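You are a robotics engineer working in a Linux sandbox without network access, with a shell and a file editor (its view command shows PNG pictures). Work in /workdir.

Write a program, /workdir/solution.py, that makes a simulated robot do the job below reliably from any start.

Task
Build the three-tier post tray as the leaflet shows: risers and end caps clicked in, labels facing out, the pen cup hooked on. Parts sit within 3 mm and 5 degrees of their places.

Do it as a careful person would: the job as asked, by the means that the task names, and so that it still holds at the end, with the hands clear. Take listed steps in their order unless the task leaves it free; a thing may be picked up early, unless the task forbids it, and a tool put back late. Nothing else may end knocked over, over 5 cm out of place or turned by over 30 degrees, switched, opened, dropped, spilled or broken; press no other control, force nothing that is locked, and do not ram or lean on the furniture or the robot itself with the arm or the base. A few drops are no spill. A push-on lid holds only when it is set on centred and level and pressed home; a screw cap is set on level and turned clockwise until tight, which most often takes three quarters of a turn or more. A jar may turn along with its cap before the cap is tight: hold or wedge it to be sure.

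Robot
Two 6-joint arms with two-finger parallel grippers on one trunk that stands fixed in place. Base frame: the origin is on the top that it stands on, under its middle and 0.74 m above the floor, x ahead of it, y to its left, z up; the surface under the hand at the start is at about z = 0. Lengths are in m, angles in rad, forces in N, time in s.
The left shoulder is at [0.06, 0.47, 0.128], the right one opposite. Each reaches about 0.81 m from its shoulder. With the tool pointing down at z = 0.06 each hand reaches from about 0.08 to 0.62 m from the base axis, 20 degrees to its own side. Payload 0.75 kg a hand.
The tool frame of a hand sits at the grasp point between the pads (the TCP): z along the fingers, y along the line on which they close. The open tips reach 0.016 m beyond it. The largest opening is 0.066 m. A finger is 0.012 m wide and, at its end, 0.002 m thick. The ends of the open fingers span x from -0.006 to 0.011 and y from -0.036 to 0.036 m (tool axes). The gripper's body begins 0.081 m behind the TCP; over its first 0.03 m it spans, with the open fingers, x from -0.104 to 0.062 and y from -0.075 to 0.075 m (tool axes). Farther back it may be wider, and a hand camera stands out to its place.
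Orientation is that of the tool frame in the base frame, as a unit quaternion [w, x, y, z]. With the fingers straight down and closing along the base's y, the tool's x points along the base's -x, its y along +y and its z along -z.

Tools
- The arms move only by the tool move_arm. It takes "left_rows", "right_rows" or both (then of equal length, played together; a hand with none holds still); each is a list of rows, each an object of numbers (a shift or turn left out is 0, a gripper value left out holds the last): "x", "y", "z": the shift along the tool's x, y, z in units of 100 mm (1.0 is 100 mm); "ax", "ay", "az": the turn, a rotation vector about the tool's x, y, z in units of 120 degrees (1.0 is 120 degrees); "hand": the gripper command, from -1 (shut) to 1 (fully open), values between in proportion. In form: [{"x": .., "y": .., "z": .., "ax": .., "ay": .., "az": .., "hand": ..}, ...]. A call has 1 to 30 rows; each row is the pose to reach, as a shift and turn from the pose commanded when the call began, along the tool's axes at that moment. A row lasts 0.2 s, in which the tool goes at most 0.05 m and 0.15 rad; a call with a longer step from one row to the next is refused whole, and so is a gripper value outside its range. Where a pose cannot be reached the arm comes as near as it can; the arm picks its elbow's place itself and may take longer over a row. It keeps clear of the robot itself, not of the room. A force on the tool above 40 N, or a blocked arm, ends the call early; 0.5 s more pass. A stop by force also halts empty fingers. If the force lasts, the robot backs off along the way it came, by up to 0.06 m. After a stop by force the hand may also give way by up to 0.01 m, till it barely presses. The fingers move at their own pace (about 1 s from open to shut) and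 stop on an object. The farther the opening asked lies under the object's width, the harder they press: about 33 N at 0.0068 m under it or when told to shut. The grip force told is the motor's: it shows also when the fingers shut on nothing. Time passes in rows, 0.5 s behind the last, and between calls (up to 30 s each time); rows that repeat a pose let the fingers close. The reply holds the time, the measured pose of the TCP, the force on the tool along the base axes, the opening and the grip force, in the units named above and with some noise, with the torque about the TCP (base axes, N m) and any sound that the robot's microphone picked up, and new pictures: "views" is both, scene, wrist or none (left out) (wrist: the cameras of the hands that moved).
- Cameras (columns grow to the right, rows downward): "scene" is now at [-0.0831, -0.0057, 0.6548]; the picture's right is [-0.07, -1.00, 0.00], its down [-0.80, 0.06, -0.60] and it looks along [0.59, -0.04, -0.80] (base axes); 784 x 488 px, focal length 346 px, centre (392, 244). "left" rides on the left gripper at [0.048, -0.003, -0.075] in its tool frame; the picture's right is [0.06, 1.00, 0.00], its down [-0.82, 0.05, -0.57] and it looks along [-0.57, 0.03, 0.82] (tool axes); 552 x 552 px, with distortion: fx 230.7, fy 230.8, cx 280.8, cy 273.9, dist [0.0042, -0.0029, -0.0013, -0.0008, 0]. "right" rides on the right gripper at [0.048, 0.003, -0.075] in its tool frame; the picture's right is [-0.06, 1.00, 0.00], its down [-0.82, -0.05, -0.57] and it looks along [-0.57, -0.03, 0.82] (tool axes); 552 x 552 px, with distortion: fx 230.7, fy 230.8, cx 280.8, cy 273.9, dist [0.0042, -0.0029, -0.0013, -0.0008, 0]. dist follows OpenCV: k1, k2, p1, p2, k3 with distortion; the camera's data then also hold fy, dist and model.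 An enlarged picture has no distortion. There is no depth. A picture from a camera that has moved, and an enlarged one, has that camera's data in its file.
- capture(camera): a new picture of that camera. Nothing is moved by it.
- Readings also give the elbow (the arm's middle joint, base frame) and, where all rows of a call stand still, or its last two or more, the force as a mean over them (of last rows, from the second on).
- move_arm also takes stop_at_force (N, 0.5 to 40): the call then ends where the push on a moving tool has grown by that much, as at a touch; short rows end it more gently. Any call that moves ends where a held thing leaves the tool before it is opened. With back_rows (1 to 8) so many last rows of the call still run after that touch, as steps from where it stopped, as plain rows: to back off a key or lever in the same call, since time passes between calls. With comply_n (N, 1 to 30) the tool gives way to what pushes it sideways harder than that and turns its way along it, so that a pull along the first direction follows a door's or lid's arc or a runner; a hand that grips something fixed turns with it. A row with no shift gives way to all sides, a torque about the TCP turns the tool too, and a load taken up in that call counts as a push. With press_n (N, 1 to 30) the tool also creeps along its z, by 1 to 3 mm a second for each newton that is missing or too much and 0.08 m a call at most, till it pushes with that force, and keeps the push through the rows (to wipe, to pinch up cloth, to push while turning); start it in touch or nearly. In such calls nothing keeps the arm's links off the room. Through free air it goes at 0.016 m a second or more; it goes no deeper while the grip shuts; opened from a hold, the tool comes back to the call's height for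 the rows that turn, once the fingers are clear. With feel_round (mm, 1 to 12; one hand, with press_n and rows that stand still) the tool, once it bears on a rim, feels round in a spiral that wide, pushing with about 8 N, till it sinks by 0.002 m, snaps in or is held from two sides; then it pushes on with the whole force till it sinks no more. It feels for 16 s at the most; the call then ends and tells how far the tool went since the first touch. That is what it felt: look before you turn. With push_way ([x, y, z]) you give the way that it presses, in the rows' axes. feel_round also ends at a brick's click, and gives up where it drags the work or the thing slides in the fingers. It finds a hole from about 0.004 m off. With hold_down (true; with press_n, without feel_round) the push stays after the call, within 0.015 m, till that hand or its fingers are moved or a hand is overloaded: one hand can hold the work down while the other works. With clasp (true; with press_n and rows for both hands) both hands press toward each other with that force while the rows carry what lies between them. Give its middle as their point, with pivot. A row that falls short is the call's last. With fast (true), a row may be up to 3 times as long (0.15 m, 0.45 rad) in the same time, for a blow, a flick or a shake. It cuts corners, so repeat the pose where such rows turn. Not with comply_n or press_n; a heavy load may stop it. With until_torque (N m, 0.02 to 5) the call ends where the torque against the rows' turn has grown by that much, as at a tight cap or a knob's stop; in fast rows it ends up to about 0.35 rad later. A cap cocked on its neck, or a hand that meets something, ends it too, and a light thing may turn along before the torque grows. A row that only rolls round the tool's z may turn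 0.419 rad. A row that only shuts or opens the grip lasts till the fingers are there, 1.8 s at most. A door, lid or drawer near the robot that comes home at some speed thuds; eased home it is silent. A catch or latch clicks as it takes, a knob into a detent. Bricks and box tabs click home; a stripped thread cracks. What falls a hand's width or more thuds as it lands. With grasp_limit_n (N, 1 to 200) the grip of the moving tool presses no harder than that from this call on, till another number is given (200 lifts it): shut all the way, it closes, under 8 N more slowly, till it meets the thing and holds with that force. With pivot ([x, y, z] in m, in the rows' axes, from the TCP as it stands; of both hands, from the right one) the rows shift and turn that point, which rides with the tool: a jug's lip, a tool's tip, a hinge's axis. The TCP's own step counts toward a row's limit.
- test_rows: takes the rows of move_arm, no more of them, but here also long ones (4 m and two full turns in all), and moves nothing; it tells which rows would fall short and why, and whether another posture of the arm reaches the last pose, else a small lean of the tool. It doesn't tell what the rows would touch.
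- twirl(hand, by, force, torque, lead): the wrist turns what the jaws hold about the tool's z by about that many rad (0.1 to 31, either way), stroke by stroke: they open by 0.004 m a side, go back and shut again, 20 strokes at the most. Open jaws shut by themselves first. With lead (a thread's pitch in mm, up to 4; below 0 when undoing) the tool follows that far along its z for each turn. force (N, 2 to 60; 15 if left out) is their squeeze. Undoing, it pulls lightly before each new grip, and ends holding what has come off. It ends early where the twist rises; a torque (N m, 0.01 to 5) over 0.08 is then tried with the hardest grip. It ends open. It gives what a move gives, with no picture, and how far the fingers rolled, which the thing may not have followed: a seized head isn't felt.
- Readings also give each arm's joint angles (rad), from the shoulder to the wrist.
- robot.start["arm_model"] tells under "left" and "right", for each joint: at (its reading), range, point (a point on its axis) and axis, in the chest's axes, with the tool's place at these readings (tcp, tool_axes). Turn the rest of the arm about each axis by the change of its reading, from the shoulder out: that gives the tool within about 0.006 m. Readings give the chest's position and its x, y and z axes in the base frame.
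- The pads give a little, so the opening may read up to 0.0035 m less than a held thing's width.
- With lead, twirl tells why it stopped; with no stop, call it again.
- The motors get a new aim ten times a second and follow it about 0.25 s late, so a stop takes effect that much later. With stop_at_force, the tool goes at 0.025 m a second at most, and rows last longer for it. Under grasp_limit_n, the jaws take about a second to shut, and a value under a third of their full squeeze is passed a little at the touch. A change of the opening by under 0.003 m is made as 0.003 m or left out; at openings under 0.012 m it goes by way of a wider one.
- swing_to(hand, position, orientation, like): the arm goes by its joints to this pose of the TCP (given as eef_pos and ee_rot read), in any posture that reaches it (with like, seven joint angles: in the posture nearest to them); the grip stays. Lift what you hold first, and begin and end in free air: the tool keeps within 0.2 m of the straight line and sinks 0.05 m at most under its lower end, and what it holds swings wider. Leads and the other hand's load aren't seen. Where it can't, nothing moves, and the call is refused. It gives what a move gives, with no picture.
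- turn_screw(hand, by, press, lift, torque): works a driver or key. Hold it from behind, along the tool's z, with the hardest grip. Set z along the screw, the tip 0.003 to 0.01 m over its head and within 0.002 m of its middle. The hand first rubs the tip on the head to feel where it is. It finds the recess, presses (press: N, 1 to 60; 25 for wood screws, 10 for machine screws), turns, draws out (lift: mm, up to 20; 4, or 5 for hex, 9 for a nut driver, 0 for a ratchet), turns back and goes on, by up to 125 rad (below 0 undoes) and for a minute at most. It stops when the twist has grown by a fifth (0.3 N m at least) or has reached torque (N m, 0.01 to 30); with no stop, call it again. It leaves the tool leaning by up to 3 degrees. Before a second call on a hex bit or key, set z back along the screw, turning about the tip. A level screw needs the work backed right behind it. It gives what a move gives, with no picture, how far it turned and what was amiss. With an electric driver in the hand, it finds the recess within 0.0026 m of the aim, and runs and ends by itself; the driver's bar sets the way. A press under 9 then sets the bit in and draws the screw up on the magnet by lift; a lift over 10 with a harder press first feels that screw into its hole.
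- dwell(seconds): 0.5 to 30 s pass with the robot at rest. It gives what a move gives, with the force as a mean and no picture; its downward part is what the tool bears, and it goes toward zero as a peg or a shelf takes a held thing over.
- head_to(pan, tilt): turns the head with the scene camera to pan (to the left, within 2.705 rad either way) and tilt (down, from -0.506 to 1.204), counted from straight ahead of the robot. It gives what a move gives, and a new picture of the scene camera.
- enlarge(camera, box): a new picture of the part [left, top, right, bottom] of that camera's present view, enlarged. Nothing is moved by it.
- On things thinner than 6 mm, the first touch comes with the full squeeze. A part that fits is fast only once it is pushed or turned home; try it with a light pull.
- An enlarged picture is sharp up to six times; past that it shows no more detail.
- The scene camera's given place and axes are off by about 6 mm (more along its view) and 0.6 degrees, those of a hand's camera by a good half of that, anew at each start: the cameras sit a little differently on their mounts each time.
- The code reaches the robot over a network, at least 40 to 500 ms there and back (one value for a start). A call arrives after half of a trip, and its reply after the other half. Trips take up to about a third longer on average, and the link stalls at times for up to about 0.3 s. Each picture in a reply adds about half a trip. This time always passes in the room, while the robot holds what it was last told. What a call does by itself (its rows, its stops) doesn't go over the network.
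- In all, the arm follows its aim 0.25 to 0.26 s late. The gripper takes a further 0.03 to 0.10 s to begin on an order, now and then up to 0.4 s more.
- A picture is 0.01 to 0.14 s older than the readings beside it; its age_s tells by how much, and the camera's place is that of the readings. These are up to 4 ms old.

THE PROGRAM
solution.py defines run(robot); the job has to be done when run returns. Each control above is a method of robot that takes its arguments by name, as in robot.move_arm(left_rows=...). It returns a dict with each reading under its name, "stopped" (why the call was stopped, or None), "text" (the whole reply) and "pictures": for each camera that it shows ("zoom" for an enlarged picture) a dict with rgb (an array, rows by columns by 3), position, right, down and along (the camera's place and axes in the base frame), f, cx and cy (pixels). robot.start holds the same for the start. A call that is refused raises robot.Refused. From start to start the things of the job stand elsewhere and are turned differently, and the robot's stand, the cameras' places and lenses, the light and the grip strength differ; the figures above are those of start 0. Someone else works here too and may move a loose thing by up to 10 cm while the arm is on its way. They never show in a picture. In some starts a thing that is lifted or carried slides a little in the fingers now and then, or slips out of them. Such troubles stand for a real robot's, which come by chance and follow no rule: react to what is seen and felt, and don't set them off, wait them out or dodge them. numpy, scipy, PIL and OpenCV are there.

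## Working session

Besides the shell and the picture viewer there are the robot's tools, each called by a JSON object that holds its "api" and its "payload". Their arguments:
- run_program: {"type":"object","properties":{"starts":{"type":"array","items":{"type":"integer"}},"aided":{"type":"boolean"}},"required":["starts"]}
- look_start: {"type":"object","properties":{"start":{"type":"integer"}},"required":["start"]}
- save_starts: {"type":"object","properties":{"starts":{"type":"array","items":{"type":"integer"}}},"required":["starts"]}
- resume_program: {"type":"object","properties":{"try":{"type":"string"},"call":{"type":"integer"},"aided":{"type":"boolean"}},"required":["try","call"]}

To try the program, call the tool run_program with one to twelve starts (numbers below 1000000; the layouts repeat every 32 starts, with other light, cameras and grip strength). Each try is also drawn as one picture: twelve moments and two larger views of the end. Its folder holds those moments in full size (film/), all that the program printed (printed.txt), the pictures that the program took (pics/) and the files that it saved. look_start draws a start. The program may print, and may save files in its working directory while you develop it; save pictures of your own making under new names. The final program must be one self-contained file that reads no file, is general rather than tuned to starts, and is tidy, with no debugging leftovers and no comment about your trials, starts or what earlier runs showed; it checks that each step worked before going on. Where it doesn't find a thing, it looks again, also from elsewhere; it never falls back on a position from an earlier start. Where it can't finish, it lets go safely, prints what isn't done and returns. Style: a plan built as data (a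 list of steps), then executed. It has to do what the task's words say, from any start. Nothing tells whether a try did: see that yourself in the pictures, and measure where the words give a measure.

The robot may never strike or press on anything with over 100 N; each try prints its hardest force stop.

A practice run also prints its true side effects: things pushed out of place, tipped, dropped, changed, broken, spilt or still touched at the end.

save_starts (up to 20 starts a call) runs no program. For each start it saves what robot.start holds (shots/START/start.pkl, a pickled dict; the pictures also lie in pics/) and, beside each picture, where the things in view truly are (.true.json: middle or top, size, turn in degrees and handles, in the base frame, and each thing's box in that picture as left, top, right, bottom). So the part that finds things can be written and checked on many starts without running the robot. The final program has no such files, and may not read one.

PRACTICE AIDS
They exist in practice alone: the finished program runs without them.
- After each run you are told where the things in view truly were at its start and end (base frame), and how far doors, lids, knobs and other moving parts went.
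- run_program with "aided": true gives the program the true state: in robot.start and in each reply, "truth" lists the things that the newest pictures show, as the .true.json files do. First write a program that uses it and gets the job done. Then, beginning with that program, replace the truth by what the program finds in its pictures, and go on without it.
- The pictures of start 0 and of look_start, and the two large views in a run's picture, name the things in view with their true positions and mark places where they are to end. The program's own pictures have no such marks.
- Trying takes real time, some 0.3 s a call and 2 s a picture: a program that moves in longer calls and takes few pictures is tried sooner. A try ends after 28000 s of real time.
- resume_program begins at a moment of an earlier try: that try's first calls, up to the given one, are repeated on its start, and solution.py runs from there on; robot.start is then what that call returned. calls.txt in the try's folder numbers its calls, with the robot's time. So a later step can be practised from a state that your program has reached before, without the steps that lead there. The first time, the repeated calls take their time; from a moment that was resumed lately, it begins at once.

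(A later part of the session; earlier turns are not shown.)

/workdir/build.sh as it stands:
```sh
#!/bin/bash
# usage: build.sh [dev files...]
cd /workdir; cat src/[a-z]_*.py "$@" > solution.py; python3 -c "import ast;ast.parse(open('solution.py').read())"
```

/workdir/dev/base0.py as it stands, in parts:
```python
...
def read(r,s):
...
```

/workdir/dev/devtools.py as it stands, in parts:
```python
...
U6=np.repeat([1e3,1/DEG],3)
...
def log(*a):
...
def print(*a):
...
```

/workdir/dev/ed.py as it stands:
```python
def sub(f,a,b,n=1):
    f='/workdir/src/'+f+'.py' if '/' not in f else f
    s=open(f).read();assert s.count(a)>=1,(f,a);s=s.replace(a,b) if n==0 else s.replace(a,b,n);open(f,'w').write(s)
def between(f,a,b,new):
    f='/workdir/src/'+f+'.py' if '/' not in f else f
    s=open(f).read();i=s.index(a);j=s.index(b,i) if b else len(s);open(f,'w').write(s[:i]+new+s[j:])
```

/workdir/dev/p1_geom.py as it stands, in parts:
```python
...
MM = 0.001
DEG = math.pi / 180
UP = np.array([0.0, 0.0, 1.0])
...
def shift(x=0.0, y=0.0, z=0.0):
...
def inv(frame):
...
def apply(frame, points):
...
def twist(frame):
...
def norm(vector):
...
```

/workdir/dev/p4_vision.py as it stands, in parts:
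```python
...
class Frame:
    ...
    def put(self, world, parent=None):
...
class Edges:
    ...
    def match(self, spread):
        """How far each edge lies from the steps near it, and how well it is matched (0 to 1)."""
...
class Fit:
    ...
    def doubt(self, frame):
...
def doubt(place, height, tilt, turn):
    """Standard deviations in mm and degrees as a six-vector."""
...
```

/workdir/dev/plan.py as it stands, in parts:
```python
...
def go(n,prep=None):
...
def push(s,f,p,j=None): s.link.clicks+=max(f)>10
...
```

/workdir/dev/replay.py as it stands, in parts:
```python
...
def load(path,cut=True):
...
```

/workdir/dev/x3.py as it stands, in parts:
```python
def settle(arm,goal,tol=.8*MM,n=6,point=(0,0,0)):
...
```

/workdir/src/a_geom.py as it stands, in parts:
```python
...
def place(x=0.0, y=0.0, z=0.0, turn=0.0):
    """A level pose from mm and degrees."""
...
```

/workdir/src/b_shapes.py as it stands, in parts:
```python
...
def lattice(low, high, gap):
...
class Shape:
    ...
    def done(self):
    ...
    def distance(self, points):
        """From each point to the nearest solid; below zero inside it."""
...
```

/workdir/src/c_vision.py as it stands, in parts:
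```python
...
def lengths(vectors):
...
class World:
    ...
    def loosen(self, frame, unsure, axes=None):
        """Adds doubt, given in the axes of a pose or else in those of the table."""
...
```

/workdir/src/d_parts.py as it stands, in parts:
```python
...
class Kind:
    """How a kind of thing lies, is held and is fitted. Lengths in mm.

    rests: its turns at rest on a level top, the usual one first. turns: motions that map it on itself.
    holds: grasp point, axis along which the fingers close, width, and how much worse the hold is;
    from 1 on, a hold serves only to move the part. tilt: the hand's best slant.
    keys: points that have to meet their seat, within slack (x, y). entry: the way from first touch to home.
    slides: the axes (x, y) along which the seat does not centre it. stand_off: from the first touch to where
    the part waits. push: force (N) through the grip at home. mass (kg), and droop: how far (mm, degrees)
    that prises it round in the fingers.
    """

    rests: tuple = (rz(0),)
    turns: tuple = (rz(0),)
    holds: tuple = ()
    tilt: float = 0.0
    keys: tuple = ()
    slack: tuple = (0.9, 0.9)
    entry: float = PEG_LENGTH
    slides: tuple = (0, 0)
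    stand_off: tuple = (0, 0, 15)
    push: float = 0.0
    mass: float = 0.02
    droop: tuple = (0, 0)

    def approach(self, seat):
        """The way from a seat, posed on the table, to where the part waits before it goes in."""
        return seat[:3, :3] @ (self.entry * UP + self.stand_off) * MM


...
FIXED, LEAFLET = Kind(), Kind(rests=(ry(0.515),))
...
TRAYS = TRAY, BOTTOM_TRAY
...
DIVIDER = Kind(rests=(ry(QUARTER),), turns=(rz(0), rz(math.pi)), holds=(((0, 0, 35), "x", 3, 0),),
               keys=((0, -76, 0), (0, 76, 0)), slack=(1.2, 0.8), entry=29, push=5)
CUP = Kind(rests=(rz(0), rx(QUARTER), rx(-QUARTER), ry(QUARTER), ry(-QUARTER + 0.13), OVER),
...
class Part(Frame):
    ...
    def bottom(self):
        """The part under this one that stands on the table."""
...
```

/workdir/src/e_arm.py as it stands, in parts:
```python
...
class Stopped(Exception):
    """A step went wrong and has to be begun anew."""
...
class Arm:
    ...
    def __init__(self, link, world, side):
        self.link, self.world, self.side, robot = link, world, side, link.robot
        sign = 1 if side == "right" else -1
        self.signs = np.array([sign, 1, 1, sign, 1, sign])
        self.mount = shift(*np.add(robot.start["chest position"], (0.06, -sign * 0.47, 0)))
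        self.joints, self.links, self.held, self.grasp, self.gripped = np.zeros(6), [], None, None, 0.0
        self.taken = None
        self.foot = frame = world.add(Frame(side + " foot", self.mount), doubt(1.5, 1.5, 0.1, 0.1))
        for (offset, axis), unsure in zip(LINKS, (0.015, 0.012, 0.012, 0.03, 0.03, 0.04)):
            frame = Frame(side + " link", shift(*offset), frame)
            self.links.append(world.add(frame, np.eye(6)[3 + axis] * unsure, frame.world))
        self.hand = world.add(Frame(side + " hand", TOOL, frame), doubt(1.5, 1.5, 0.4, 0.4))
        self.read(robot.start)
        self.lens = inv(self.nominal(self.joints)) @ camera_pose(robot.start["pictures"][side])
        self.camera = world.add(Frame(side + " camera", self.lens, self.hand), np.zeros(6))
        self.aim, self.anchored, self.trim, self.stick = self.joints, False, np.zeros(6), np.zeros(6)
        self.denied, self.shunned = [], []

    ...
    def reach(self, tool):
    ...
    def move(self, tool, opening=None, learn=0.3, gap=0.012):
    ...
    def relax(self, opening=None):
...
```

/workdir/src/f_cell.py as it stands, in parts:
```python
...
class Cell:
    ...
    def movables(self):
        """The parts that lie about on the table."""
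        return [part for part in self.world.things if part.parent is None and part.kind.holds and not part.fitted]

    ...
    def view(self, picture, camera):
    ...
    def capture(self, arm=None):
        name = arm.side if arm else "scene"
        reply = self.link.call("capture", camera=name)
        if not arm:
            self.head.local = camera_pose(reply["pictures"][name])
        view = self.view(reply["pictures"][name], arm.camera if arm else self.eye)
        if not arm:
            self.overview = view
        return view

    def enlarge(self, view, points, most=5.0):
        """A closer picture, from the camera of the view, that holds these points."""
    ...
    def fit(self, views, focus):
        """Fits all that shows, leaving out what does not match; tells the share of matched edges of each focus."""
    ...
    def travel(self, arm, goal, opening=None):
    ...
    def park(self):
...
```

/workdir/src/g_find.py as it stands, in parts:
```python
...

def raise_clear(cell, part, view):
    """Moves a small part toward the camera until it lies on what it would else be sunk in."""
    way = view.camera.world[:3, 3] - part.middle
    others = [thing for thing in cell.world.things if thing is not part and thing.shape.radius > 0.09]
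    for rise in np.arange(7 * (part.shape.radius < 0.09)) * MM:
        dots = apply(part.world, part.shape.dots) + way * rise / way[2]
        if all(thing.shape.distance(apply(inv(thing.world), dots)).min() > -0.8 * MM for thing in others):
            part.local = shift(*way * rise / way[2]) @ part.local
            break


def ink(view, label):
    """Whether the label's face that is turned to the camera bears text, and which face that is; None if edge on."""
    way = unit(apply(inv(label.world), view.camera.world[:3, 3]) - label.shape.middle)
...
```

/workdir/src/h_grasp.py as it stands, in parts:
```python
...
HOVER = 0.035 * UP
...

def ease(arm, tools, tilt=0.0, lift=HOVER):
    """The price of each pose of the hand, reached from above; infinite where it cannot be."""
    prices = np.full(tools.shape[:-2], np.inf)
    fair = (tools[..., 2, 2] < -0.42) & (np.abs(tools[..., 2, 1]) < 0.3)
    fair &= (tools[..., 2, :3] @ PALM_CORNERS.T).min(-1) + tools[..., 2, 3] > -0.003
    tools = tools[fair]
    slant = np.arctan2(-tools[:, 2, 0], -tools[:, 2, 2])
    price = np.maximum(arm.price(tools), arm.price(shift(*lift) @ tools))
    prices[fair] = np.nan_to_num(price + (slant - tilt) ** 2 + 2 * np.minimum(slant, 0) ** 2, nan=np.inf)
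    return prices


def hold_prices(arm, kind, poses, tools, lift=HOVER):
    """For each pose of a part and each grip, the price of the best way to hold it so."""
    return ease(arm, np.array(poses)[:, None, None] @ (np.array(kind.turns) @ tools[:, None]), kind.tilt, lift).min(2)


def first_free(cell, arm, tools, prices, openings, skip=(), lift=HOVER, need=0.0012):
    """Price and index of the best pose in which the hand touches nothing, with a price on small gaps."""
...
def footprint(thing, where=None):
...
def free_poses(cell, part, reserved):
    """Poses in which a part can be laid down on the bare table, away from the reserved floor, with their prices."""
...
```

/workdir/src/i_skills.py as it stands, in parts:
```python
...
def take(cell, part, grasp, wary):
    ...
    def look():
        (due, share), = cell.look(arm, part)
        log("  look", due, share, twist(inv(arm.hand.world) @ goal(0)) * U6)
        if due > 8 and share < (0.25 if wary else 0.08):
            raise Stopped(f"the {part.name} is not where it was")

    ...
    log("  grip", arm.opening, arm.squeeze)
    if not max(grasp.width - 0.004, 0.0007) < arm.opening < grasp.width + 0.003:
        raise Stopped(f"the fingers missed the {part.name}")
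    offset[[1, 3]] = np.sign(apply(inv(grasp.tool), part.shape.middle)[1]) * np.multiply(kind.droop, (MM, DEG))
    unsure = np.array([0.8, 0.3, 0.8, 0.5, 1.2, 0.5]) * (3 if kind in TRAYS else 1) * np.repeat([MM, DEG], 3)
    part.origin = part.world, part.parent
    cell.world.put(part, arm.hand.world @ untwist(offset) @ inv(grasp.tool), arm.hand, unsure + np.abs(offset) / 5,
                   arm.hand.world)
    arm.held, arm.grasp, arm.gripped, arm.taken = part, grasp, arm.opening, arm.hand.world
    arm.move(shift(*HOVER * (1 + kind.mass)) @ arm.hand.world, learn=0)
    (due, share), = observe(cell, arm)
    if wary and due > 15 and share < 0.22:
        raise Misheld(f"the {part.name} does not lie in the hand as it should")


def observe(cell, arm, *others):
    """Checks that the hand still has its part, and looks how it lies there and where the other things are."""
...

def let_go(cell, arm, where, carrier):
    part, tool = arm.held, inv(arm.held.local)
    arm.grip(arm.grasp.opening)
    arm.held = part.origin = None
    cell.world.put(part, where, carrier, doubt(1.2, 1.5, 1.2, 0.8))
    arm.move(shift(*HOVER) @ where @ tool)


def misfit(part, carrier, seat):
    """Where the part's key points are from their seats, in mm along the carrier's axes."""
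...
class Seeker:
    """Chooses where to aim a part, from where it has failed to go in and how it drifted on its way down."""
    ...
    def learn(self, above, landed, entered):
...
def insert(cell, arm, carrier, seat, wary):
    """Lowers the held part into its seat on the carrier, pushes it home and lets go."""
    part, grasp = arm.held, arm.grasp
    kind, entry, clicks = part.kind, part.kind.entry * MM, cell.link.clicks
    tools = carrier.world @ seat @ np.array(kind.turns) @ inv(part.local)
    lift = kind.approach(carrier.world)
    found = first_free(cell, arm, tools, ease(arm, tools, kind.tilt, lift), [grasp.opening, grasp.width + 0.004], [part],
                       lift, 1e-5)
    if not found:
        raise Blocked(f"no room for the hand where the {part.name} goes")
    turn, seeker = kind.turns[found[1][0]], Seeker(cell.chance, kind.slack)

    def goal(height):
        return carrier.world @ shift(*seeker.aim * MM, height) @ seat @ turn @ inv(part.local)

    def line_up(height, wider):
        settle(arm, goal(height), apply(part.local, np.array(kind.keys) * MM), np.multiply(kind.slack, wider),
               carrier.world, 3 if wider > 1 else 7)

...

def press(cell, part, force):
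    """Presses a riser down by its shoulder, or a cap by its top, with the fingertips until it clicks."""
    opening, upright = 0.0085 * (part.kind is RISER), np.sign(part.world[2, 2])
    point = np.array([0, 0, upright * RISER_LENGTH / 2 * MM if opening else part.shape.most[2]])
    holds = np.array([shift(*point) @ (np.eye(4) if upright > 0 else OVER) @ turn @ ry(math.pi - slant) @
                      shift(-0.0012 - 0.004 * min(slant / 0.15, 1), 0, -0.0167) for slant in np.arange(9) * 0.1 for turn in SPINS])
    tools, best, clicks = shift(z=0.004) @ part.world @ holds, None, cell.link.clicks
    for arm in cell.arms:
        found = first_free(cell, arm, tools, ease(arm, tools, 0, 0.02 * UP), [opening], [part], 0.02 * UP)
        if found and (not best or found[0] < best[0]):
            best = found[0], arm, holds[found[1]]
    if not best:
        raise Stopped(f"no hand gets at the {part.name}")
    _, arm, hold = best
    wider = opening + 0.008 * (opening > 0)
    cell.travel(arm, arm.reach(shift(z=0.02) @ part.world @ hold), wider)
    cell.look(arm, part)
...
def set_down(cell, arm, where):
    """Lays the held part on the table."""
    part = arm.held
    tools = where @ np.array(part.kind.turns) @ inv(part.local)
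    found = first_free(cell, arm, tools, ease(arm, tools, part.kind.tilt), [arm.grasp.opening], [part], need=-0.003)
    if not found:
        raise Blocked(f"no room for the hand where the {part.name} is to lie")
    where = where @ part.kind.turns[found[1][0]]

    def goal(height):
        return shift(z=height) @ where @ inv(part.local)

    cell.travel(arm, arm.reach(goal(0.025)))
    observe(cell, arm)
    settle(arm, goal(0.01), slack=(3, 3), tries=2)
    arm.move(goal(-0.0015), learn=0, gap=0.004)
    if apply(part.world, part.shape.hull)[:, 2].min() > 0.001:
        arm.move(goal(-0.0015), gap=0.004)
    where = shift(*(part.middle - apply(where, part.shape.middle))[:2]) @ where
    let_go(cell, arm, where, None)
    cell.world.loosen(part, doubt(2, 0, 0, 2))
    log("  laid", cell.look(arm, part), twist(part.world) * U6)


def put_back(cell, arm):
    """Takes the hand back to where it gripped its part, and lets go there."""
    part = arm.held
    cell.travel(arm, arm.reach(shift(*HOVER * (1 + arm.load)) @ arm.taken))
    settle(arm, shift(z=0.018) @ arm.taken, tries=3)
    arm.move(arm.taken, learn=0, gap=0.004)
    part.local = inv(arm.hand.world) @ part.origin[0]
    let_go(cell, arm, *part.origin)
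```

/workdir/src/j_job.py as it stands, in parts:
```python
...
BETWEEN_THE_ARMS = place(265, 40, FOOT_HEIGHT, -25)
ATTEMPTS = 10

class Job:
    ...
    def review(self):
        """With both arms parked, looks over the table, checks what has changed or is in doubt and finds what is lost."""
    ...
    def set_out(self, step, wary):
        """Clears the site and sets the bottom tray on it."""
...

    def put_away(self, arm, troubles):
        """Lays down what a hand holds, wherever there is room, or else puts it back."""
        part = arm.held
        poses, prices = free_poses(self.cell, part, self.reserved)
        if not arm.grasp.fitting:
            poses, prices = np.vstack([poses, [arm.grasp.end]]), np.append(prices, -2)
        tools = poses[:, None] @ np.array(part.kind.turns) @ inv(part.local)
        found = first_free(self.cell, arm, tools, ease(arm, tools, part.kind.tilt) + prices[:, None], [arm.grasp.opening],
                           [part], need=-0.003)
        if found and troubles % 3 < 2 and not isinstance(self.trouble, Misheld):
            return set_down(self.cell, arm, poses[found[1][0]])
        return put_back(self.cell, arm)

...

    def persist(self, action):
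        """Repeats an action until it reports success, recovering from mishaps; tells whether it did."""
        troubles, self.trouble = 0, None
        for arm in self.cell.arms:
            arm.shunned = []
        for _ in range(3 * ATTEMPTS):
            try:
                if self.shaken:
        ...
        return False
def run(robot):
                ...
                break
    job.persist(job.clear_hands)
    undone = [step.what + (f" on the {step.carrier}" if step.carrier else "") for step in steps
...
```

```bash
cd /workdir && cat > dev/downs.py <<'E'
"""downs.py runs..: per attempt the sequence of (z, fz) after each stage, for risers and caps"""
import sys,re
for r in sys.argv[1:]:
    L=open(f'/workdir/runs/{r}/log.txt').read().split('\n');part='';cur=''
    for l in L:
        g=re.match(r'#(\d+)\s+(.*)',l)
        if not g: continue
        t=g.group(2)
        if t.startswith('== fit'): part=' '.join(t.split()[2:4])
        if t.startswith(('lined','after','Trouble','pushed')) and cur:
            if part.startswith(('riser','end')): print(cur)
            cur=''
        if t.startswith('lined'): cur=r[-2:]+' '+part+' #'+g.group(1);last=None
        if t.startswith('down') and cur:
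            v=[[float(x) for x in y.split()] for y in re.findall(r'\[([^\]]*)\]',t)]
            if g.group(1)!=last: cur+=' | %.1f %.1f %.1f f%.0f'%(*v[0][:3],v[1][2])
            last=g.group(1)
        if 'click' in t or 'snap' in t:
            if cur: cur+=' CLICK'
E
python3 dev/downs.py 018_start33 018_start38 018_start44 | cut -c1-170 | head -70
```

```text
33 riser 6 #109 | 0.5 -0.1 8.8 f2 | 0.9 -0.5 3.6 f2 | 0.9 -0.7 1.7 f8 CLICK
33 riser 5 #139 | 0.4 -0.7 11.6 f4 | 0.8 -0.0 5.5 f2 | 1.0 0.1 2.3 f7 CLICK
33 riser 4 #165 | 0.3 -0.8 9.7 f6 | 0.5 -0.7 4.1 f2 | 0.1 -0.5 1.2 f11 CLICK
33 riser 3 #192 | 1.6 -1.2 13.2 f9 | 2.2 -4.3 13.0 f12 | 2.2 -4.2 13.0 f5 | 1.0 0.2 14.5 f5
33 riser 3 #202 | -0.5 -1.9 14.3 f12 | 0.5 -3.5 14.0 f16 | 0.5 -3.6 14.0 f8 | 0.3 -3.0 14.1 f8
33 riser 3 #210 | 0.3 -0.7 13.7 f11 | 0.7 -2.5 13.6 f13 | 0.8 -2.5 13.6 f5 | 0.4 -2.2 13.5 f5
33 riser 3 #218 | 0.5 -0.4 13.4 f11 | 0.6 -3.2 13.0 f13 | 0.7 -3.1 13.0 f8 | 0.6 -3.1 12.7 f8
33 riser 3 #226 | -1.0 0.5 12.9 f8 | -0.9 -1.2 12.5 f11 | -0.9 -1.1 12.4 f3 | -1.1 2.6 12.7 f3
33 riser 3 #233 | 1.3 1.0 12.2 f9 | 1.9 -0.4 12.0 f14 | 1.9 -0.7 12.0 f6 | 1.8 -0.2 12.1 f6
33 riser 3 #247 | -0.3 -1.2 10.6 f7 | -0.4 -1.8 10.5 f13 | -0.6 -1.7 10.4 f6 | -0.7 -1.6 10.7 f6
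33 riser 3 #257 | -0.3 -0.2 10.9 f7 | -0.5 -0.4 10.8 f12 | -0.3 -0.0 10.8 f5 | -0.5 0.1 10.8 f5
33 riser 3 #265 | 1.9 1.4 11.4 f8 | 1.9 -0.1 11.5 f10 | 1.8 0.1 11.4 f6 | 2.0 0.3 11.3 f6
33 riser 3 #272 | 0.6 0.3 11.4 f9 | 0.5 -0.7 11.3 f14 | 0.5 -0.9 11.3 f7 | 0.5 -0.6 11.2 f7
33 riser 3 #281 | 0.0 -0.7 11.2 f8 | -0.1 -1.0 11.3 f13 | -0.2 -1.1 11.2 f7 | -0.1 -0.8 11.3 f7
33 riser 3 #288 | -0.8 1.6 11.6 f7 | -0.5 0.2 11.3 f11 | -0.5 0.2 11.2 f7 | -0.5 0.3 11.1 f7
33 riser 3 #301 | -0.2 0.3 12.3 f8 | -0.2 0.1 12.3 f14 | -0.2 0.1 12.3 f6 | -0.4 0.2 12.3 f6
33 riser 3 #310 | 0.7 -1.3 12.6 f10 | 0.7 -1.3 12.7 f14 | 0.7 -1.3 12.6 f7 | 0.5 -1.0 12.4 f7
33 riser 3 #317 | 0.9 1.4 12.7 f8 | 0.9 1.0 12.6 f16 | 0.9 1.0 12.6 f8 | 0.8 1.3 12.3 f8
33 riser 3 #325 | -0.8 -0.6 12.1 f10 | -1.0 -0.6 12.2 f14 | -1.0 -0.6 12.2 f6 | -0.7 -0.5 12.2 f6
33 riser 3 #333 | 1.5 0.4 12.4 f8 | 1.5 -0.1 12.1 f14 | 1.5 -0.1 12.1 f7 | 1.6 -0.0 12.3 f7
33 riser 3 #342 | -0.1 0.7 12.3 f8 | -0.2 0.6 12.3 f12 | -0.2 0.6 12.3 f7 | 0.1 0.6 12.2 f7
33 riser 7 #375 | 0.1 -0.7 8.8 f1 | 0.1 -1.0 3.8 f2 | -0.2 1.0 3.0 f11 CLICK
33 riser 1 #470 | 0.1 -0.4 7.5 f2 | 0.4 -0.7 5.0 f3 | 0.7 -0.3 2.5 f6 CLICK
33 riser 2 #497 | 0.2 1.0 9.5 f2 | -0.1 0.4 4.4 f3 | 0.5 0.4 1.8 f8 CLICK
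33 riser 8 #524 | 0.0 -0.6 10.4 f8 | 0.4 0.0 3.0 f2 | 0.5 -0.4 0.8 f11 CLICK
38 riser 6 #84 | 0.4 0.3 7.5 f2 | 0.2 -0.2 5.0 f2 | 1.1 -0.8 1.4 f6 CLICK
38 riser 4 #112 | 0.8 0.6 9.7 f3 | 0.7 0.6 5.2 f3 | 0.6 -0.2 1.3 f6
38 riser 5 #150 | -0.1 0.7 7.2 f2 | -0.6 0.5 3.9 f2 | -0.2 -0.3 0.9 f8
38 riser 3 #188 | -0.3 0.3 8.0 f2 | -0.2 -0.1 4.2 f1 | 0.3 -0.3 2.2 f8 CLICK
38 riser 1 #290 | -0.4 -0.0 6.6 f2 | -0.4 0.4 1.7 f2 | 1.1 -0.9 1.5 f8 CLICK
38 riser 2 #317 | 0.4 0.4 10.6 f3 | -0.1 0.6 2.9 f3 | 0.8 0.1 2.3 f7 CLICK
38 riser 8 #344 | -0.4 0.2 8.1 f2 | -0.1 -0.1 4.9 f2 | 0.6 -0.2 0.4 f5 CLICK
38 riser 7 #370 | -0.8 -0.9 7.4 f3 | 0.2 -0.5 4.3 f2 | -0.3 -0.3 1.5 f6 CLICK
38 end cap #590 | 1.0 -1.2 11.7 f6 | 1.9 -1.5 11.6 f6 | 2.0 -1.3 11.7 f8 | 2.0 -1.3 11.5 f8
38 end cap #597 | -0.5 0.3 8.8 f3 | -0.3 0.6 4.9 f2 | 0.1 0.3 1.6 f7 CLICK
38 end cap #625 | 0.7 0.3 6.7 f3 | 0.6 0.3 3.8 f3 | 0.9 0.0 0.9 f5 CLICK
38 end cap #651 | -0.4 0.0 8.0 f2 | -0.1 0.0 3.1 f2 | -0.2 -0.2 1.9 f11
38 end cap #677 | 0.3 -0.4 9.6 f4 | 0.1 -0.1 5.6 f2 | 0.2 -0.5 0.9 f8 CLICK
44 riser 6 #86 | -0.1 -1.3 10.7 f4 | -0.7 -0.1 4.9 f2 | 0.5 -0.6 1.4 f5 CLICK
44 riser 5 #131 | 1.1 -0.1 10.4 f3 | 0.5 0.3 6.0 f3 | 0.7 0.3 1.9 f6 CLICK
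44 riser 4 #157 | -0.4 -0.0 7.0 f2 | -0.4 0.2 3.4 f2 | 0.0 -0.8 2.0 f12 CLICK
44 riser 3 #186 | -0.6 -1.3 12.3 f10 | 0.3 -5.2 12.4 f14 | 0.8 -5.7 12.4 f6 | -3.3 -0.3 16.7 f6
44 riser 3 #192 | 1.2 -2.7 15.2 f12 | 1.2 -6.1 14.8 f15 | 1.4 -6.1 14.9 f7 | 1.2 -1.8 15.6 f7
44 riser 3 #201 | 0.8 -2.8 14.5 f12 | 0.9 -4.7 14.2 f14 | 0.8 -4.6 14.3 f8 | 0.5 -0.5 14.6 f8
44 riser 3 #210 | 1.5 -1.1 14.8 f13 | 1.7 -4.2 14.5 f16 | 1.7 -4.2 14.5 f7 | 2.1 -3.2 14.5 f7
44 riser 3 #217 | -1.5 -0.6 15.6 f10 | -1.6 -3.5 15.2 f14 | -1.6 -3.5 15.2 f6 | -2.1 1.7 16.8 f6
44 riser 3 #228 | 0.1 -2.2 16.5 f14 | 0.1 -4.9 16.0 f15 | 0.1 -4.7 16.0 f9 | -0.1 -2.9 16.1 f9
44 riser 3 #243 | -0.0 -0.3 10.8 f4 | -0.8 -0.9 5.1 f1 | -0.4 -1.0 1.5 f7 CLICK
44 riser 2 #339 | 2.2 -2.1 12.0 f6 | 2.7 -3.1 11.9 f6 | 2.5 -2.9 11.8 f4 | 2.1 -2.3 12.0 f4
44 riser 2 #352 | -1.4 0.8 6.6 f2 | -1.1 0.6 6.7 f2 | -1.9 2.0 3.1 f1 | -0.5 0.9 2.5 f4 CLICK
44 riser 1 #386 | -0.1 -0.6 6.7 f4 | -0.1 -0.4 2.5 f3 | 1.7 -0.7 1.9 f10
44 riser 8 #426 | -0.6 -0.3 8.8 f3 | -0.9 0.2 5.7 f2 | -0.7 -0.3 2.0 f9 CLICK
44 riser 7 #452 | -0.2 -0.2 11.3 f5 | 0.0 -0.8 11.3 f13 | 0.0 -0.8 11.3 f5 | 0.2 0.7 12.4 f5
44 riser 7 #461 | 1.1 0.2 11.9 f7 | 1.8 -1.0 11.9 f10 | 2.5 -0.5 11.8 f6 | 2.8 1.6 11.6 f6
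44 riser 7 #468 | -0.7 1.8 11.9 f12 | -0.7 1.2 11.9 f14 | -0.6 1.2 11.9 f8 | -0.7 3.5 11.9 f8
44 riser 7 #476 | 1.4 -1.3 11.5 f8 | 1.7 -2.3 11.3 f13 | 1.7 -2.3 11.3 f1 | 1.3 -1.7 11.1 f1
44 riser 7 #485 | -0.2 0.6 10.7 f12 | 0.1 -0.2 10.6 f14 | 0.1 -0.4 10.5 f10 | -1.0 1.4 11.6 f10
44 riser 7 #493 | -1.8 -1.0 11.0 f7 | -1.6 -2.0 11.0 f15 | -1.6 -1.9 11.0 f8 | -2.8 -3.2 11.4 f8
44 riser 7 #507 | 0.1 0.0 10.2 f2 | -0.0 -0.2 6.9 f2 | 0.1 -0.2 5.1 f2 | 0.0 -0.7 1.8 f8 CLICK
44 end cap #1039 | 0.8 -0.3 10.7 f5 | -1.2 0.7 8.3 f0 | -1.5 0.8 1.9 f1 | -0.3 0.2 1.6 f6 CLICK
44 end cap #1076 | 1.7 -2.2 10.3 f4 | 1.7 -2.2 10.4 f6 | 1.6 -1.9 10.4 f3 | 1.4 -2.0 10.7 f3
44 end cap #1085 | -0.9 1.2 10.5 f3 | -0.7 1.2 1.3 f5 | 0.2 0.2 1.1 f10 CLICK
44 end cap #1122 | -0.2 0.5 7.8 f3 | -0.1 -0.1 4.5 f2 | -0.3 -0.2 0.9 f9 CLICK
44 end cap #1174 | 0.2 -1.3 11.6 f5 | 0.7 -1.4 11.6 f8 | -0.2 -0.5 11.5 f6 | -0.5 -0.3 11.1 f6
44 end cap #1182 | -0.1 -0.0 10.8 f5 | 0.4 -0.8 10.8 f6 | 0.2 -0.7 10.7 f8 | -0.2 -0.5 11.1 f8
44 end cap #1190 | 0.2 2.1 11.5 f5 | 0.3 1.4 11.4 f7 | -0.2 1.3 11.2 f7 | -0.3 1.7 11.1 f7
44 end cap #1198 | -0.6 0.5 11.2 f5 | 0.1 -0.5 11.3 f8 | -0.0 -0.6 11.3 f7 | 0.6 -0.7 11.1 f7
44 end cap #1206 | 0.9 0.9 11.0 f4 | 1.8 -0.2 10.9 f7 | 1.7 -0.2 11.0 f6 | 0.8 0.3 11.3 f6
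44 end cap #1216 | -0.4 0.4 10.6 f5 | -0.0 -0.4 10.8 f7 | -0.4 -0.4 10.7 f6 | -0.9 0.1 11.3 f6
44 end cap #1251 | 0.8 -0.7 10.5 f4 | 0.3 -0.3 3.6 f2 | -0.1 -0.7 1.1 f8 CLICK
```

```bash
cd /workdir && cat dev/bench.py dev/replay.py dev/snap.py; python3 -c "
import json;d=json.load(open('shots/0/pics/000_scene.true.json'));print(str(d)[:900])"; ls runs/018_start33/pics | wc -l
```

```text
"""bench.py tag [callers] : refits snapshots with the current source; stores shares and poses of the focus against the camera"""
from snap import *
import time
tag=sys.argv[1];want=sys.argv[2] if len(sys.argv)>2 else 'tray'
out={}
t0=time.time()
for f in sorted(glob.glob('/workdir/snaps/01*.pkl')):
    run=os.path.basename(f)[:-4];seen=set()
    for k,s in enumerate(snaps(run)):
        if not s['focus']: continue
        name=s['names'][s['focus'][0]]
        if want=='tray':
            if s['caller']!='observe' or 'tray' not in name: continue
            key=(name,s['n'])
            first=min(x['n'] for x in S) if 0 else None
            if sum(1 for q in seen if q[0]==name and q!=key)>=2 and key not in seen: continue
            seen.add(key)
        elif k%int(want) or s['caller'] not in('observe','look','watch'): continue
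        c,views,focus=restore(s)
        t=time.process_time();r=c.fit(views,focus);t=time.process_time()-t
        arm=next((a for a in c.arms if a.held),None)
        out[run,k]=dict(n=s['n'],name=name,caller=s['caller'],r=r,old=s['result'],t=t,rel=[inv(views[0].camera.world)@x.world for x in focus],
                        held=arm and twist(arm.held.local@arm.grasp.tool)*U6,names=[x.name for x in focus])
pickle.dump(out,open('/tmp/bench_%s.pkl'%tag,'wb'))
print(len(out),'fits',time.time()-t0)
"""replay.py RUN [last call] : replays a recorded try, snapshots the world before each Cell.fit"""
import sys,pickle,glob,os,types,time,copy
import numpy as np
from PIL import Image
class Done(BaseException): pass
def pictures(run):
    L=pickle.load(open(run+'/log.pkl','rb'))
    fs=sorted(glob.glob(run+'/pics/*.png'),key=lambda f:int(os.path.basename(f).split('_')[0]))
    first=[f for f in fs if os.path.basename(f).startswith('000_')];fs=fs[len(first):]
    for n,kw,d in L:
        for c,p in d['pictures'].items():
            f=fs.pop(0);assert f.endswith('_%s.png'%c),(f,c);p['file']=os.path.abspath(f)
    return L
def rgb(p):
    return dict(p,rgb=np.array(Image.open(p['file']).convert('RGB')))
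class Replay:
    class Refused(Exception): pass
    def __init__(s,run,last):
        s.L=pictures(run);s.n=0;s.last=min(last,len(s.L))
        f=run+'/start.pkl'
        s.start=pickle.load(open(f if os.path.exists(f) else '/workdir/shots/%s/start.pkl'%run.split('start')[-1],'rb'))
    def __getattr__(s,name):
        def f(**kw):
            if s.n>=s.last: raise Done
            n,k,d=s.L[s.n];s.n+=1
            if n!=name: print('diverged at',s.n,n,name);raise Done
            return dict(d,pictures={c:rgb(p) for c,p in d['pictures'].items()})
        return f
def load(path,cut=True):
    src=open(path).read()
    if cut: src=src.split('# ---------------------------------------------------------------- DEV')[0]
    m=types.ModuleType('sol');sys.modules['sol']=m
    m.log=lambda *a:None;m.U6=np.repeat([1e3,180/np.pi],3)
    exec(compile(src,path,'exec'),m.__dict__);return m
if __name__=='__main__':
    run=sys.argv[1].rstrip('/');m=load(run+'/solution.py');R=Replay(run,int(sys.argv[2]) if len(sys.argv)>2 else 10**6)
    m.print=lambda *a:None
    snaps=[];_fit=m.Cell.fit;_init=m.View.__init__
    def init(s,picture,camera): _init(s,picture,camera);s.picture={k:v for k,v in picture.items() if k!='rgb'}
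    m.View.__init__=init
    def fit(cell,views,focus):
        w=cell.world;F=w.frames;caller=sys._getframe(1).f_code.co_name
        before=dict(n=R.n,caller=caller,names=[f.name for f in F],state=[(f.local,F.index(f.parent) if f.parent else None,f.lost) for f in F],
            spread=w.spread.astype('f4'),views=[(v.picture,F.index(v.camera)) for v in views],focus=[F.index(f) for f in focus],
            arms=[(a.joints,a.opening,a.held and F.index(a.held),a.held and a.grasp.tool,0) for a in cell.arms])
        r=_fit(cell,views,focus);before['result']=r;before['after']=[f.local for f in F]
        snaps.append(before);return r
    m.Cell.fit=fit
    t=time.time()
    try: m.run(R)
    except Done: pass
    print(run,R.n,len(snaps),'%.0f s'%(time.time()-t))
    pickle.dump(snaps,open('/workdir/snaps/%s.pkl'%os.path.basename(run),'wb'))
"""loads snapshots into the current source"""
import sys,pickle,glob,types,os,time
sys.path.insert(0,'/workdir/dev')
import numpy as np
from replay import rgb
src=''.join(open(f).read() for f in sorted(glob.glob('/workdir/src/[a-z]_*.py')))
dev=open('/workdir/dev/devtools.py').read()
sol=types.ModuleType('sol');sys.modules['sol']=sol
exec(compile(src+'\n'+dev[dev.index('import pickle'):dev.index('_fit=Cell.fit')],'/tmp/sol.py','exec'),sol.__dict__)
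open('/tmp/sol.py','w').write(src)
sol.log=lambda *a:None
globals().update({k:v for k,v in sol.__dict__.items() if not k.startswith('__')})
class Stub:
    class Refused(Exception): pass
    def __init__(s): s.start=pickle.load(open('/workdir/shots/0/start.pkl','rb'))
CELL=Cell(Stub())
def snaps(run): return pickle.load(open('/workdir/snaps/%s.pkl'%run,'rb'))
def restore(s):
    c=CELL;F=c.world.frames;assert [f.name for f in F]==s['names']
    for f,(local,parent,lost) in zip(F,s['state']): f.local,f.parent,f.lost=local,None if parent is None else F[parent],lost
    c.world.spread=s['spread'].astype(float)
    for a,(j,o,h,tool,load) in zip(c.arms,s['arms']):
        a.joints,a.opening,a.held=j,o,F[h] if h else None
        a.grasp=Grasp(a,tool,0,0,None,None,0,0) if h else None
    return c,[c.view(rgb(p),F[k]) for p,k in s['views']],[F[k] for k in s['focus']]
{'time_s': 0.0, 'things': [{'name': 'black bottom tray', 'centre': [0.293, 0.023, 0.018], 'size': [0.264, 0.16, 0.035], 'yaw': 178.0, 'tilt': 0, 'foot_top_z': [0.0, 0.035], 'box': [323, 230, 407, 350]}, {'name': 'blue middle tray', 'centre': [0.41, 0.292, 0.016], 'size': [0.264, 0.16, 0.032], 'yaw': -82.0, 'tilt': 0, 'foot_top_z': [0.0, 0.032], 'box': [179, 211, 308, 291]}, {'name': 'orange top tray', 'centre': [0.442, -0.351, 0.016], 'size': [0.264, 0.16, 0.032], 'yaw': -94.0, 'tilt': 0, 'foot_top_z': [0.0, 0.032], 'box': [460, 193, 586, 252]}, {'name': 'green label', 'centre': [0.172, -0.171, 0.014], 'size': [0.054, 0.008, 0.028], 'yaw': -176.0, 'tilt': 0, 'foot_top_z': [0.0, 0.028], 'box': [461, 317, 475, 349]}, {'name': 'yellow label', 'centre': [0.333, -0.111, 0.014], 'size': [0.054, 0.008, 0.028], 'yaw': -146.0, 'tilt': 0, 'foot_top_z': [0.0, 0.028], 'box': [416, 253, 436, 278]}, {
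0ls: cannot access 'runs/018_start33/pics': No such file or directory
```

```bash
cd /workdir && cp -r src /tmp/src_018b && cat > /tmp/e.py <<'E'
import sys;sys.path.insert(0,'/workdir/dev')
from ed import *
# F: reach by mass
sub('h_grasp','''def ease(arm, tools, tilt=0.0, lift=HOVER):
    """The price of each pose of the hand, reached from above; infinite where it cannot be."""''','''def ease(arm, tools, kind=FIXED, lift=HOVER):
    """The price of each pose of a hand with a kind of part, reached from above; infinite where it cannot be."""''')
sub('h_grasp','''    prices[fair] = np.nan_to_num(price + (slant - tilt) ** 2 +''','''    price += (np.maximum(lengths(tools[:, :2, 3] - arm.mount[:2, 3]) - 0.75 + 0.35 * kind.mass, 0) / 0.02) ** 2
    prices[fair] = np.nan_to_num(price + (slant - kind.tilt) ** 2 +''')
for f in('h_grasp','i_skills','j_job'):
    s=open(f'/workdir/src/{f}.py').read()
    s=s.replace('part.kind.tilt','part.kind').replace(', kind.tilt',', kind').replace('ease(arm, tools, 0, 0.02 * UP)','ease(arm, tools, lift=0.02 * UP)')
    open(f'/workdir/src/{f}.py','w').write(s)
# E
between('g_find','def raise_clear','def ink','''def raise_clear(cell, part, view):
    """Moves a small part toward the camera until it lies on what it would else be sunk in."""
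    way = view.camera.world[:3, 3] - part.middle
    others = [thing for thing in cell.world.things if thing is not part and thing.shape.radius > 0.09]
    for rise in range(22 * (part.shape.radius < 0.09)):
        raised = shift(*way * rise * MM / way[2]) @ part.world
        if all(thing.shape.distance(apply(inv(thing.world) @ raised, part.shape.dots)).min() > -0.8 * MM for thing in others):
            part.put(raised)
            cell.world.loosen(part, doubt(0.3, 0.3, 0.3, 0.3) * rise)
            break


''')
# G: divider
sub('d_parts','''    slides: the axes (x, y) along which the seat does not centre it. stand_off: from the first touch to where
    the part waits. push:''','''    slides: the axes (x, y) along which the seat does not centre it. Counted from the first touch: stand_off,
    where the part waits, and way_in, where it is lined up and the points that it then passes.
    push:''')
sub('d_parts','''    stand_off: tuple = (0, 0, 15)
''','''    stand_off: tuple = (0, 0, 15)
    way_in: tuple = ((0, 0, 3),)
''')
sub('d_parts','''slack=(1.2, 0.8), entry=29, push=5)''','''slack=(1.2, 1.2), entry=19, stand_off=(0, 0, 27),
               way_in=((0, -3.5, 14), (0, -3.5, 5), (0, 2.5, 5)), push=5)''')
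sub('i_skills','''        (due, share), = cell.look(arm, part)
        log("  look", due, share, twist(inv(arm.hand.world) @ goal(0)) * U6)
        if due > 8 and share < (0.25 if wary else 0.08):''','''        (due, share), (_, base) = cell.look(arm, part, part.bottom)
        log("  look", due, share, base, twist(inv(arm.hand.world) @ goal(0)) * U6)
        if due > 8 and max(share, min(2 * share, base)) < (0.22 if wary else 0.08):''')
sub('i_skills','''arm.held, arm.grasp, arm.gripped, arm.taken = part, grasp, arm.opening, arm.hand.world''','''arm.held, arm.grasp, arm.gripped, arm.taken, arm.releases = part, grasp, arm.opening, arm.hand.world, 0''')
sub('e_arm','''        self.taken = None
''','''        self.taken, self.releases, self.view = None, 0, None
''')
sub('f_cell','''        if not arm:
            self.overview = view
        return view''','''        if arm:
            arm.view = view
        else:
            self.overview = view
        return view''')
sub('i_skills','''def let_go(''','''def pinpoint(cell, arm, carrier, seat):
    """Fits the held part and its seat to close views, from the hand and from the head, of where they are to meet."""
    part, world = arm.held, cell.world
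    near = (np.array(part.kind.keys)[:, None] + lattice((-18, -18, -8), (18, 18, 45), 99)).reshape(-1, 3) * MM
    views = [cell.enlarge(view, apply(carrier.world @ seat, near), most) for view, most in ((arm.view, 3), (cell.overview, 6))]
    world.loosen(arm.foot, doubt(1, 1, 0, 0))
    world.loosen(carrier.bottom, doubt(0.5, 0, 0, 0))
    world.loosen(part, np.array([0.5 * MM, 0.2 * MM, 0.5 * MM, 0, DEG, 0]), arm.hand.world)
    log("  pinpoint", cell.fit(views, [part, carrier]), misfit(part, carrier, seat).ravel())


def let_go(''')
between('i_skills','''    turn, seeker = kind.turns''','''def press(''','''    turn, seeker, way_in = kind.turns[found[1][0]], Seeker(cell.chance, kind.slack), np.array(kind.way_in)

    def goal(way):
        """The hand's pose with the part so many mm from its first touch."""
        return carrier.world @ place(*way + np.append(seeker.aim, kind.entry)) @ seat @ turn @ inv(part.local)

    def line_up(way, wider):
        settle(arm, goal(way), apply(part.local, np.array(kind.keys) * MM), np.multiply(kind.slack, wider),
               carrier.world, 3 if wider > 1 else 7)

    def sink(depth, gap=0.002):
        arm.move(goal(np.append(way_in[-1, :2], -depth)), learn=0, gap=gap)

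    def look():
        support = observe(cell, arm, carrier)[1]
        log("  seat", misfit(part, carrier, seat).ravel())
        return support

    def aside():
        return misfit(part, carrier, seat)[:, :2].mean(0)

    def height():
        return misfit(part, carrier, seat)[:, 2].max() - kind.entry

    def entered():
        log("  down", misfit(part, carrier, seat).ravel(), arm.force)
        return cell.link.clicks > clicks or height() < -4.5

    def tip():
        return arm.hand.world[:3, 3] if kind in TRAYS else apply(carrier.world @ seat, np.mean(kind.keys, axis=0) * MM)

    def lower(exact):
        line_up(way_in[0] + 4 * UP, 2)
        look()
        if part.shape.radius < 0.06:
            pinpoint(cell, arm, carrier, seat)
        line_up(way_in[0], 1)
        log("  lined", seeker.aim, misfit(part, carrier, seat).ravel())
        above = aside() - way_in[0, :2]
        for way in way_in[1:]:
            arm.move(goal(way), learn=0, gap=0.002)
        if height() < way_in[-1, 2] + 4:
            sink(3)
        landed = aside() * (way_in[-1, :2] == 0)
        if not entered() and arm.force[2] < 7:
            sink(7)
        if not entered():
            arm.push((1, 2, 3), tip())
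        if entered():
            sink(kind.entry + 2, 0.004)
        look()
        if not entered():
            seeker.learn(above, landed, False)
        elif exact and np.abs(aside() * kind.slides).max() > 1.5:
            seeker.learn(above, aside(), True)
        else:
            return True

    cell.travel(arm, arm.reach(goal(kind.stand_off)))
    due, share = look()
    if wary and due > 25 and share < 0.12:
        carrier.bottom.doubted = True
        raise Stopped(f"the {carrier.name} is not where it was")
    try:
        if not any(lower(attempt < 3) for attempt in range(4)):
            arm.move(goal(kind.stand_off * UP))
            arm.move(goal(kind.stand_off))
            raise Stopped(f"the {part.name} does not go in")
        if kind.push and cell.link.clicks == clicks and carrier.kind in TRAYS:
            arm.push(kind.push * np.array([0.3, 0.6, 0.8, 1]), tip())
            log("  pushed", misfit(part, carrier, seat).ravel(), arm.force)
            arm.relax()
    except Stopped:
        if cell.link.clicks == clicks:
            raise
    let_go(cell, arm, carrier.world @ seat @ turn, carrier)
    part.clicked, part.doubted = cell.link.clicks > clicks, False
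    log("  after", cell.look(arm, part), misfit(part, carrier, seat).ravel())


''')
sub('i_skills','kind, entry, clicks = part.kind, part.kind.entry * MM, cell.link.clicks','kind, clicks = part.kind, cell.link.clicks')
between('i_skills','def put_back',None,'''def put_back(cell, arm):
    """Takes the hand back to where it gripped its part, and lets go there."""
    part = arm.held
    if norm((arm.hand.world - arm.taken)[:2, 3]) > 0.015:
        cell.travel(arm, arm.reach(shift(*HOVER * (1 + arm.load)) @ arm.taken))
    if arm.hand.world[2, 3] > arm.taken[2, 3] + 0.018:
        settle(arm, shift(z=0.018) @ arm.taken, tries=3)
    arm.move(arm.taken, learn=0, gap=0.004)
    part.local = inv(arm.hand.world) @ part.origin[0]
    let_go(cell, arm, *part.origin)


def let_down(cell, arm):
    """Lowers the held part onto whatever is under it, and lets go."""
    part = arm.held
    with suppress(Stopped):
        for _ in range(80):
            if arm.touching or footprint(part)[:, 2].min() < 0:
                break
            arm.move(shift(z=-0.006) @ arm.hand.world, learn=0)
    let_go(cell, arm, part.world, None)
''')
between('j_job','    def put_away','    def persist','''    def put_away(self, arm):
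        """Frees a hand of its part: into the holder that it came from, on the table, or as a last resort anywhere."""
        cell, part = self.cell, arm.held
        where, holder = part.origin
        arm.releases = max(arm.releases + 1, 4 * isinstance(self.trouble, Misheld))
        if holder and arm.releases < 2:
            return insert(cell, arm, holder, inv(holder.world) @ where, False)
        if arm.releases < 4:
            poses, prices = free_poses(cell, part, self.reserved)
            if not arm.grasp.fitting:
                poses, prices = np.vstack([poses, [arm.grasp.end]]), np.append(prices, -2)
            tools = poses[:, None] @ np.array(part.kind.turns) @ inv(part.local)
            found = first_free(cell, arm, tools, ease(arm, tools, part.kind) + prices[:, None], [arm.grasp.opening],
                               [part], need=-0.003)
            if found:
                return set_down(cell, arm, poses[found[1][0]])
        return put_back(cell, arm) if arm.releases < 6 else let_down(cell, arm)

    def advance(self, step, troubles):
        """One move toward a step; tells whether the step is done."""
        arm, wary = self.cell.holder, troubles < 2
        if not arm:
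            self.review()
            return self.fit(step, wary) if step.carrier else self.set_out(step, wary)
        hopeless = arm.releases or troubles % 5 == 0 or isinstance(self.trouble, Blocked)
        if arm.held is not step.part or not arm.grasp.fitting or hopeless:
            return self.put_away(arm)
        if self.parts[step.carrier].bottom.doubted:
            self.review()
        return insert(self.cell, arm, self.parts[step.carrier], step.seat, wary)

    def clear_hands(self):
        if self.cell.holder:
            return self.put_away(self.cell.holder)
        self.cell.park()
        return True

''')
sub('j_job','job.persist(job.clear_hands)','job.persist(lambda _: job.clear_hands())')
sub('j_job','ATTEMPTS = 10','ATTEMPTS = 14')
E
python3 /tmp/e.py && ./build.sh dev/devtools.py && grep -n "kind.tilt\|ease(" src/*.py dev/plan.py | cut -c1-170; grep -n "log(.*cell\.\(look\|fit\)" src/*.py | cut -c1-140; cat dev/plan.py | head -70
```

```text
src/h_grasp.py:32:def ease(arm, tools, kind=FIXED, lift=HOVER):
src/h_grasp.py:41:    prices[fair] = np.nan_to_num(price + (slant - kind.tilt) ** 2 + 2 * np.minimum(slant, 0) ** 2, nan=np.inf)
src/h_grasp.py:47:    return ease(arm, np.array(poses)[:, None, None] @ (np.array(kind.turns) @ tools[:, None]), kind, lift).min(2)
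src/h_grasp.py:83:            start = first_free(cell, arm, starts, ease(arm, starts, kind), [opening], skip)
src/h_grasp.py:84:            final = start and first_free(cell, arm, finals, ease(arm, finals, kind, lift) + np.array(prices)[:, None],
src/h_grasp.py:151:        found = first_free(cell, arm, tools, ease(arm, tools, kind, lift), [width + 0.01], cell.movables, lift)
src/i_skills.py:13:        found = first_free(cell, arm, tools, ease(arm, tools) + np.where(aside < 0.55, 4 * aside ** 2, np.inf), [WIDEST],
src/i_skills.py:144:    found = first_free(cell, arm, tools, ease(arm, tools, kind, lift), [grasp.opening, grasp.width + 0.004], [part],
src/i_skills.py:236:        found = first_free(cell, arm, tools, ease(arm, tools, lift=0.02 * UP), [opening], [part], 0.02 * UP)
src/i_skills.py:264:    found = first_free(cell, arm, tools, ease(arm, tools, part.kind), [arm.grasp.opening], [part], need=-0.003)
src/j_job.py:276:            found = first_free(cell, arm, tools, ease(arm, tools, part.kind) + prices[:, None], [arm.grasp.opening],
src/i_skills.py:105:    log("  pinpoint", cell.fit(views, [part, carrier]), misfit(part, carrier, seat).ravel())
src/i_skills.py:225:    log("  after", cell.look(arm, part), misfit(part, carrier, seat).ravel())
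src/i_skills.py:281:    log("  laid", cell.look(arm, part), twist(part.world) * U6)
src/j_job.py:59:                log("peek", name, cell.fit([view], [self.parts[name]]))
"""plans the whole job on a layout with true places and an ideal arm"""
import sys,runpy,time,json
M=runpy.run_path('/workdir/dev/fake.py');globals().update({k:v for k,v in M.items() if not k.startswith('__')})
G=M['search'].__globals__;os.chdir('/tmp/fk')
V='-v' in sys.argv
OUT=[]
def log(*a):
    if V or str(a[0]).startswith(('==','site','Trouble','Not','The post')): OUT.append(' '.join(str(G['_f'](x)) for x in a))
    if V: print(OUT[-1])
def pr(*a):
    log(*a)
    if a[0]=='Trouble:' and not isinstance(a[1],Stopped): raise
G['log']=log;G['print']=pr
NAMES={'black bottom tray':'black tray','blue middle tray':'blue tray','orange top tray':'orange tray','grey pen cup':'pen cup'}
LYING={(14,'yellow'):rx(-QUARTER)@rz(0),(15,'red'):rx(-QUARTER),(19,'yellow'):rx(QUARTER),(24,'red'):rx(QUARTER)}
CAPS={12:(.187,.214,180),16:(.165,.025,-100),18:(.237,.164,180),27:(.233,.219,-45)}
def layout(n,parts):
    P={}
    for cam in('scene','left','right'):
        j=json.load(open(f'/workdir/shots/{n}/pics/000_{cam}.true.json'));j=j['things'] if isinstance(j,dict) else j
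        for t in j:
            nm=NAMES.get(t['name'],t['name'])
            if nm in parts: P[nm]=shift(*t['centre'])@rz(t['yaw']*DEG)@LYING.get((n,nm.split()[0]),np.eye(4))@shift(*-parts[nm].shape.middle)
            if 'divider' in nm: d=t['centre']
    x=.2735 if d[0]>.25 else .2235
    P['stand']=shift(x,d[1]);P['rack']=shift(x-.0145,d[1]+.6105);P['leaflet']=shift(x+.25,d[1]+.52)@ry(.515)
    for k in('black tray','blue tray','orange tray'): P[k][2,3]=.003*(k[:3]=='bla')
    if n in CAPS:
        x,y,a=CAPS[n];P['end cap 4']=parts['end cap 4'].resting(rz(a*DEG)@rx(QUARTER)@rx(math.pi),np.array([x,y,0]))
    return P
class Ideal(Fake):
    def move_arm(s,**k):
        r=super().move_arm(**k)
        for a in JOB[0].cell.arms:
            rows=k.get(a.side+'_rows')
            if rows and rows[-1].get('hand')==-1 and WIDTH: s.r[a.side+'_opening']=max(WIDTH[-1]-.0015,.0017)
        return s.rep()
JOB=[];WIDTH=[]
def go(n,prep=None):
    OUT.clear()
    def locate(cell,part,view):
        if part.lost or part.name=='end cap 4' and n in CAPS and part.parent is cell.parts['rack']:
            cell.world.put(part,P[part.name],None,doubt(1,1,1,1));part.read=True
        return True
    G.update(locate=locate)
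    init=Job.__init__
    def new(s,r):
        init(s,r);JOB[:]=[s];P.update(layout(n,s.parts))
    P={};Job.__init__=new
    try: G['_run'](Ideal(n))
    finally: Job.__init__=init
_take=G['take']
def take(cell,part,grasp,wary=True): WIDTH.append(grasp.width);_take(cell,part,grasp,wary);WIDTH.clear()
G['take']=take
_push=Arm.push
def push(s,f,p,j=None): s.link.clicks+=max(f)>10
Arm.push=push
Cell.fit=lambda s,v,f:[(50,.7)]*len(f)
Arm.find_fingers=lambda s,v:(0,s.lens);Arm.cover=lambda s,v:None;Job.stirred=lambda s,p,v:p.name=='end cap 4';G['Sketch']=lambda *a:None
if __name__=='__main__':
  for n in [int(a) for a in sys.argv[1:] if a!='-v']:
    t=time.time();go(n)
    short=[]
    for l in OUT:
        w=l.split()
        if l.startswith('== fit'): short.append('%s%s%.1f'%(w[2][:3]+w[3][0]*(w[3]=='tray'),'L' if 'left' in w else 'R',float(w[-1])))
        elif l.startswith('== lay'): short.append('LAY-%s%s%.1f'%(w[2][:3],'L' if 'left' in w else 'R',float(l.split(']')[1].split()[0])))
        else: short.append('<'+l+'>')
    import itertools;short=[k+('*%d'%len(g) if len(g)>1 else '') for k,g in((k,list(g)) for k,g in itertools.groupby(short)) if not(k[:3]=='ris' and float(k[4:])<1.5)]
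    builtins.print(n,'%.0fs'%(time.time()-t),' '.join(short),flush=True)
```

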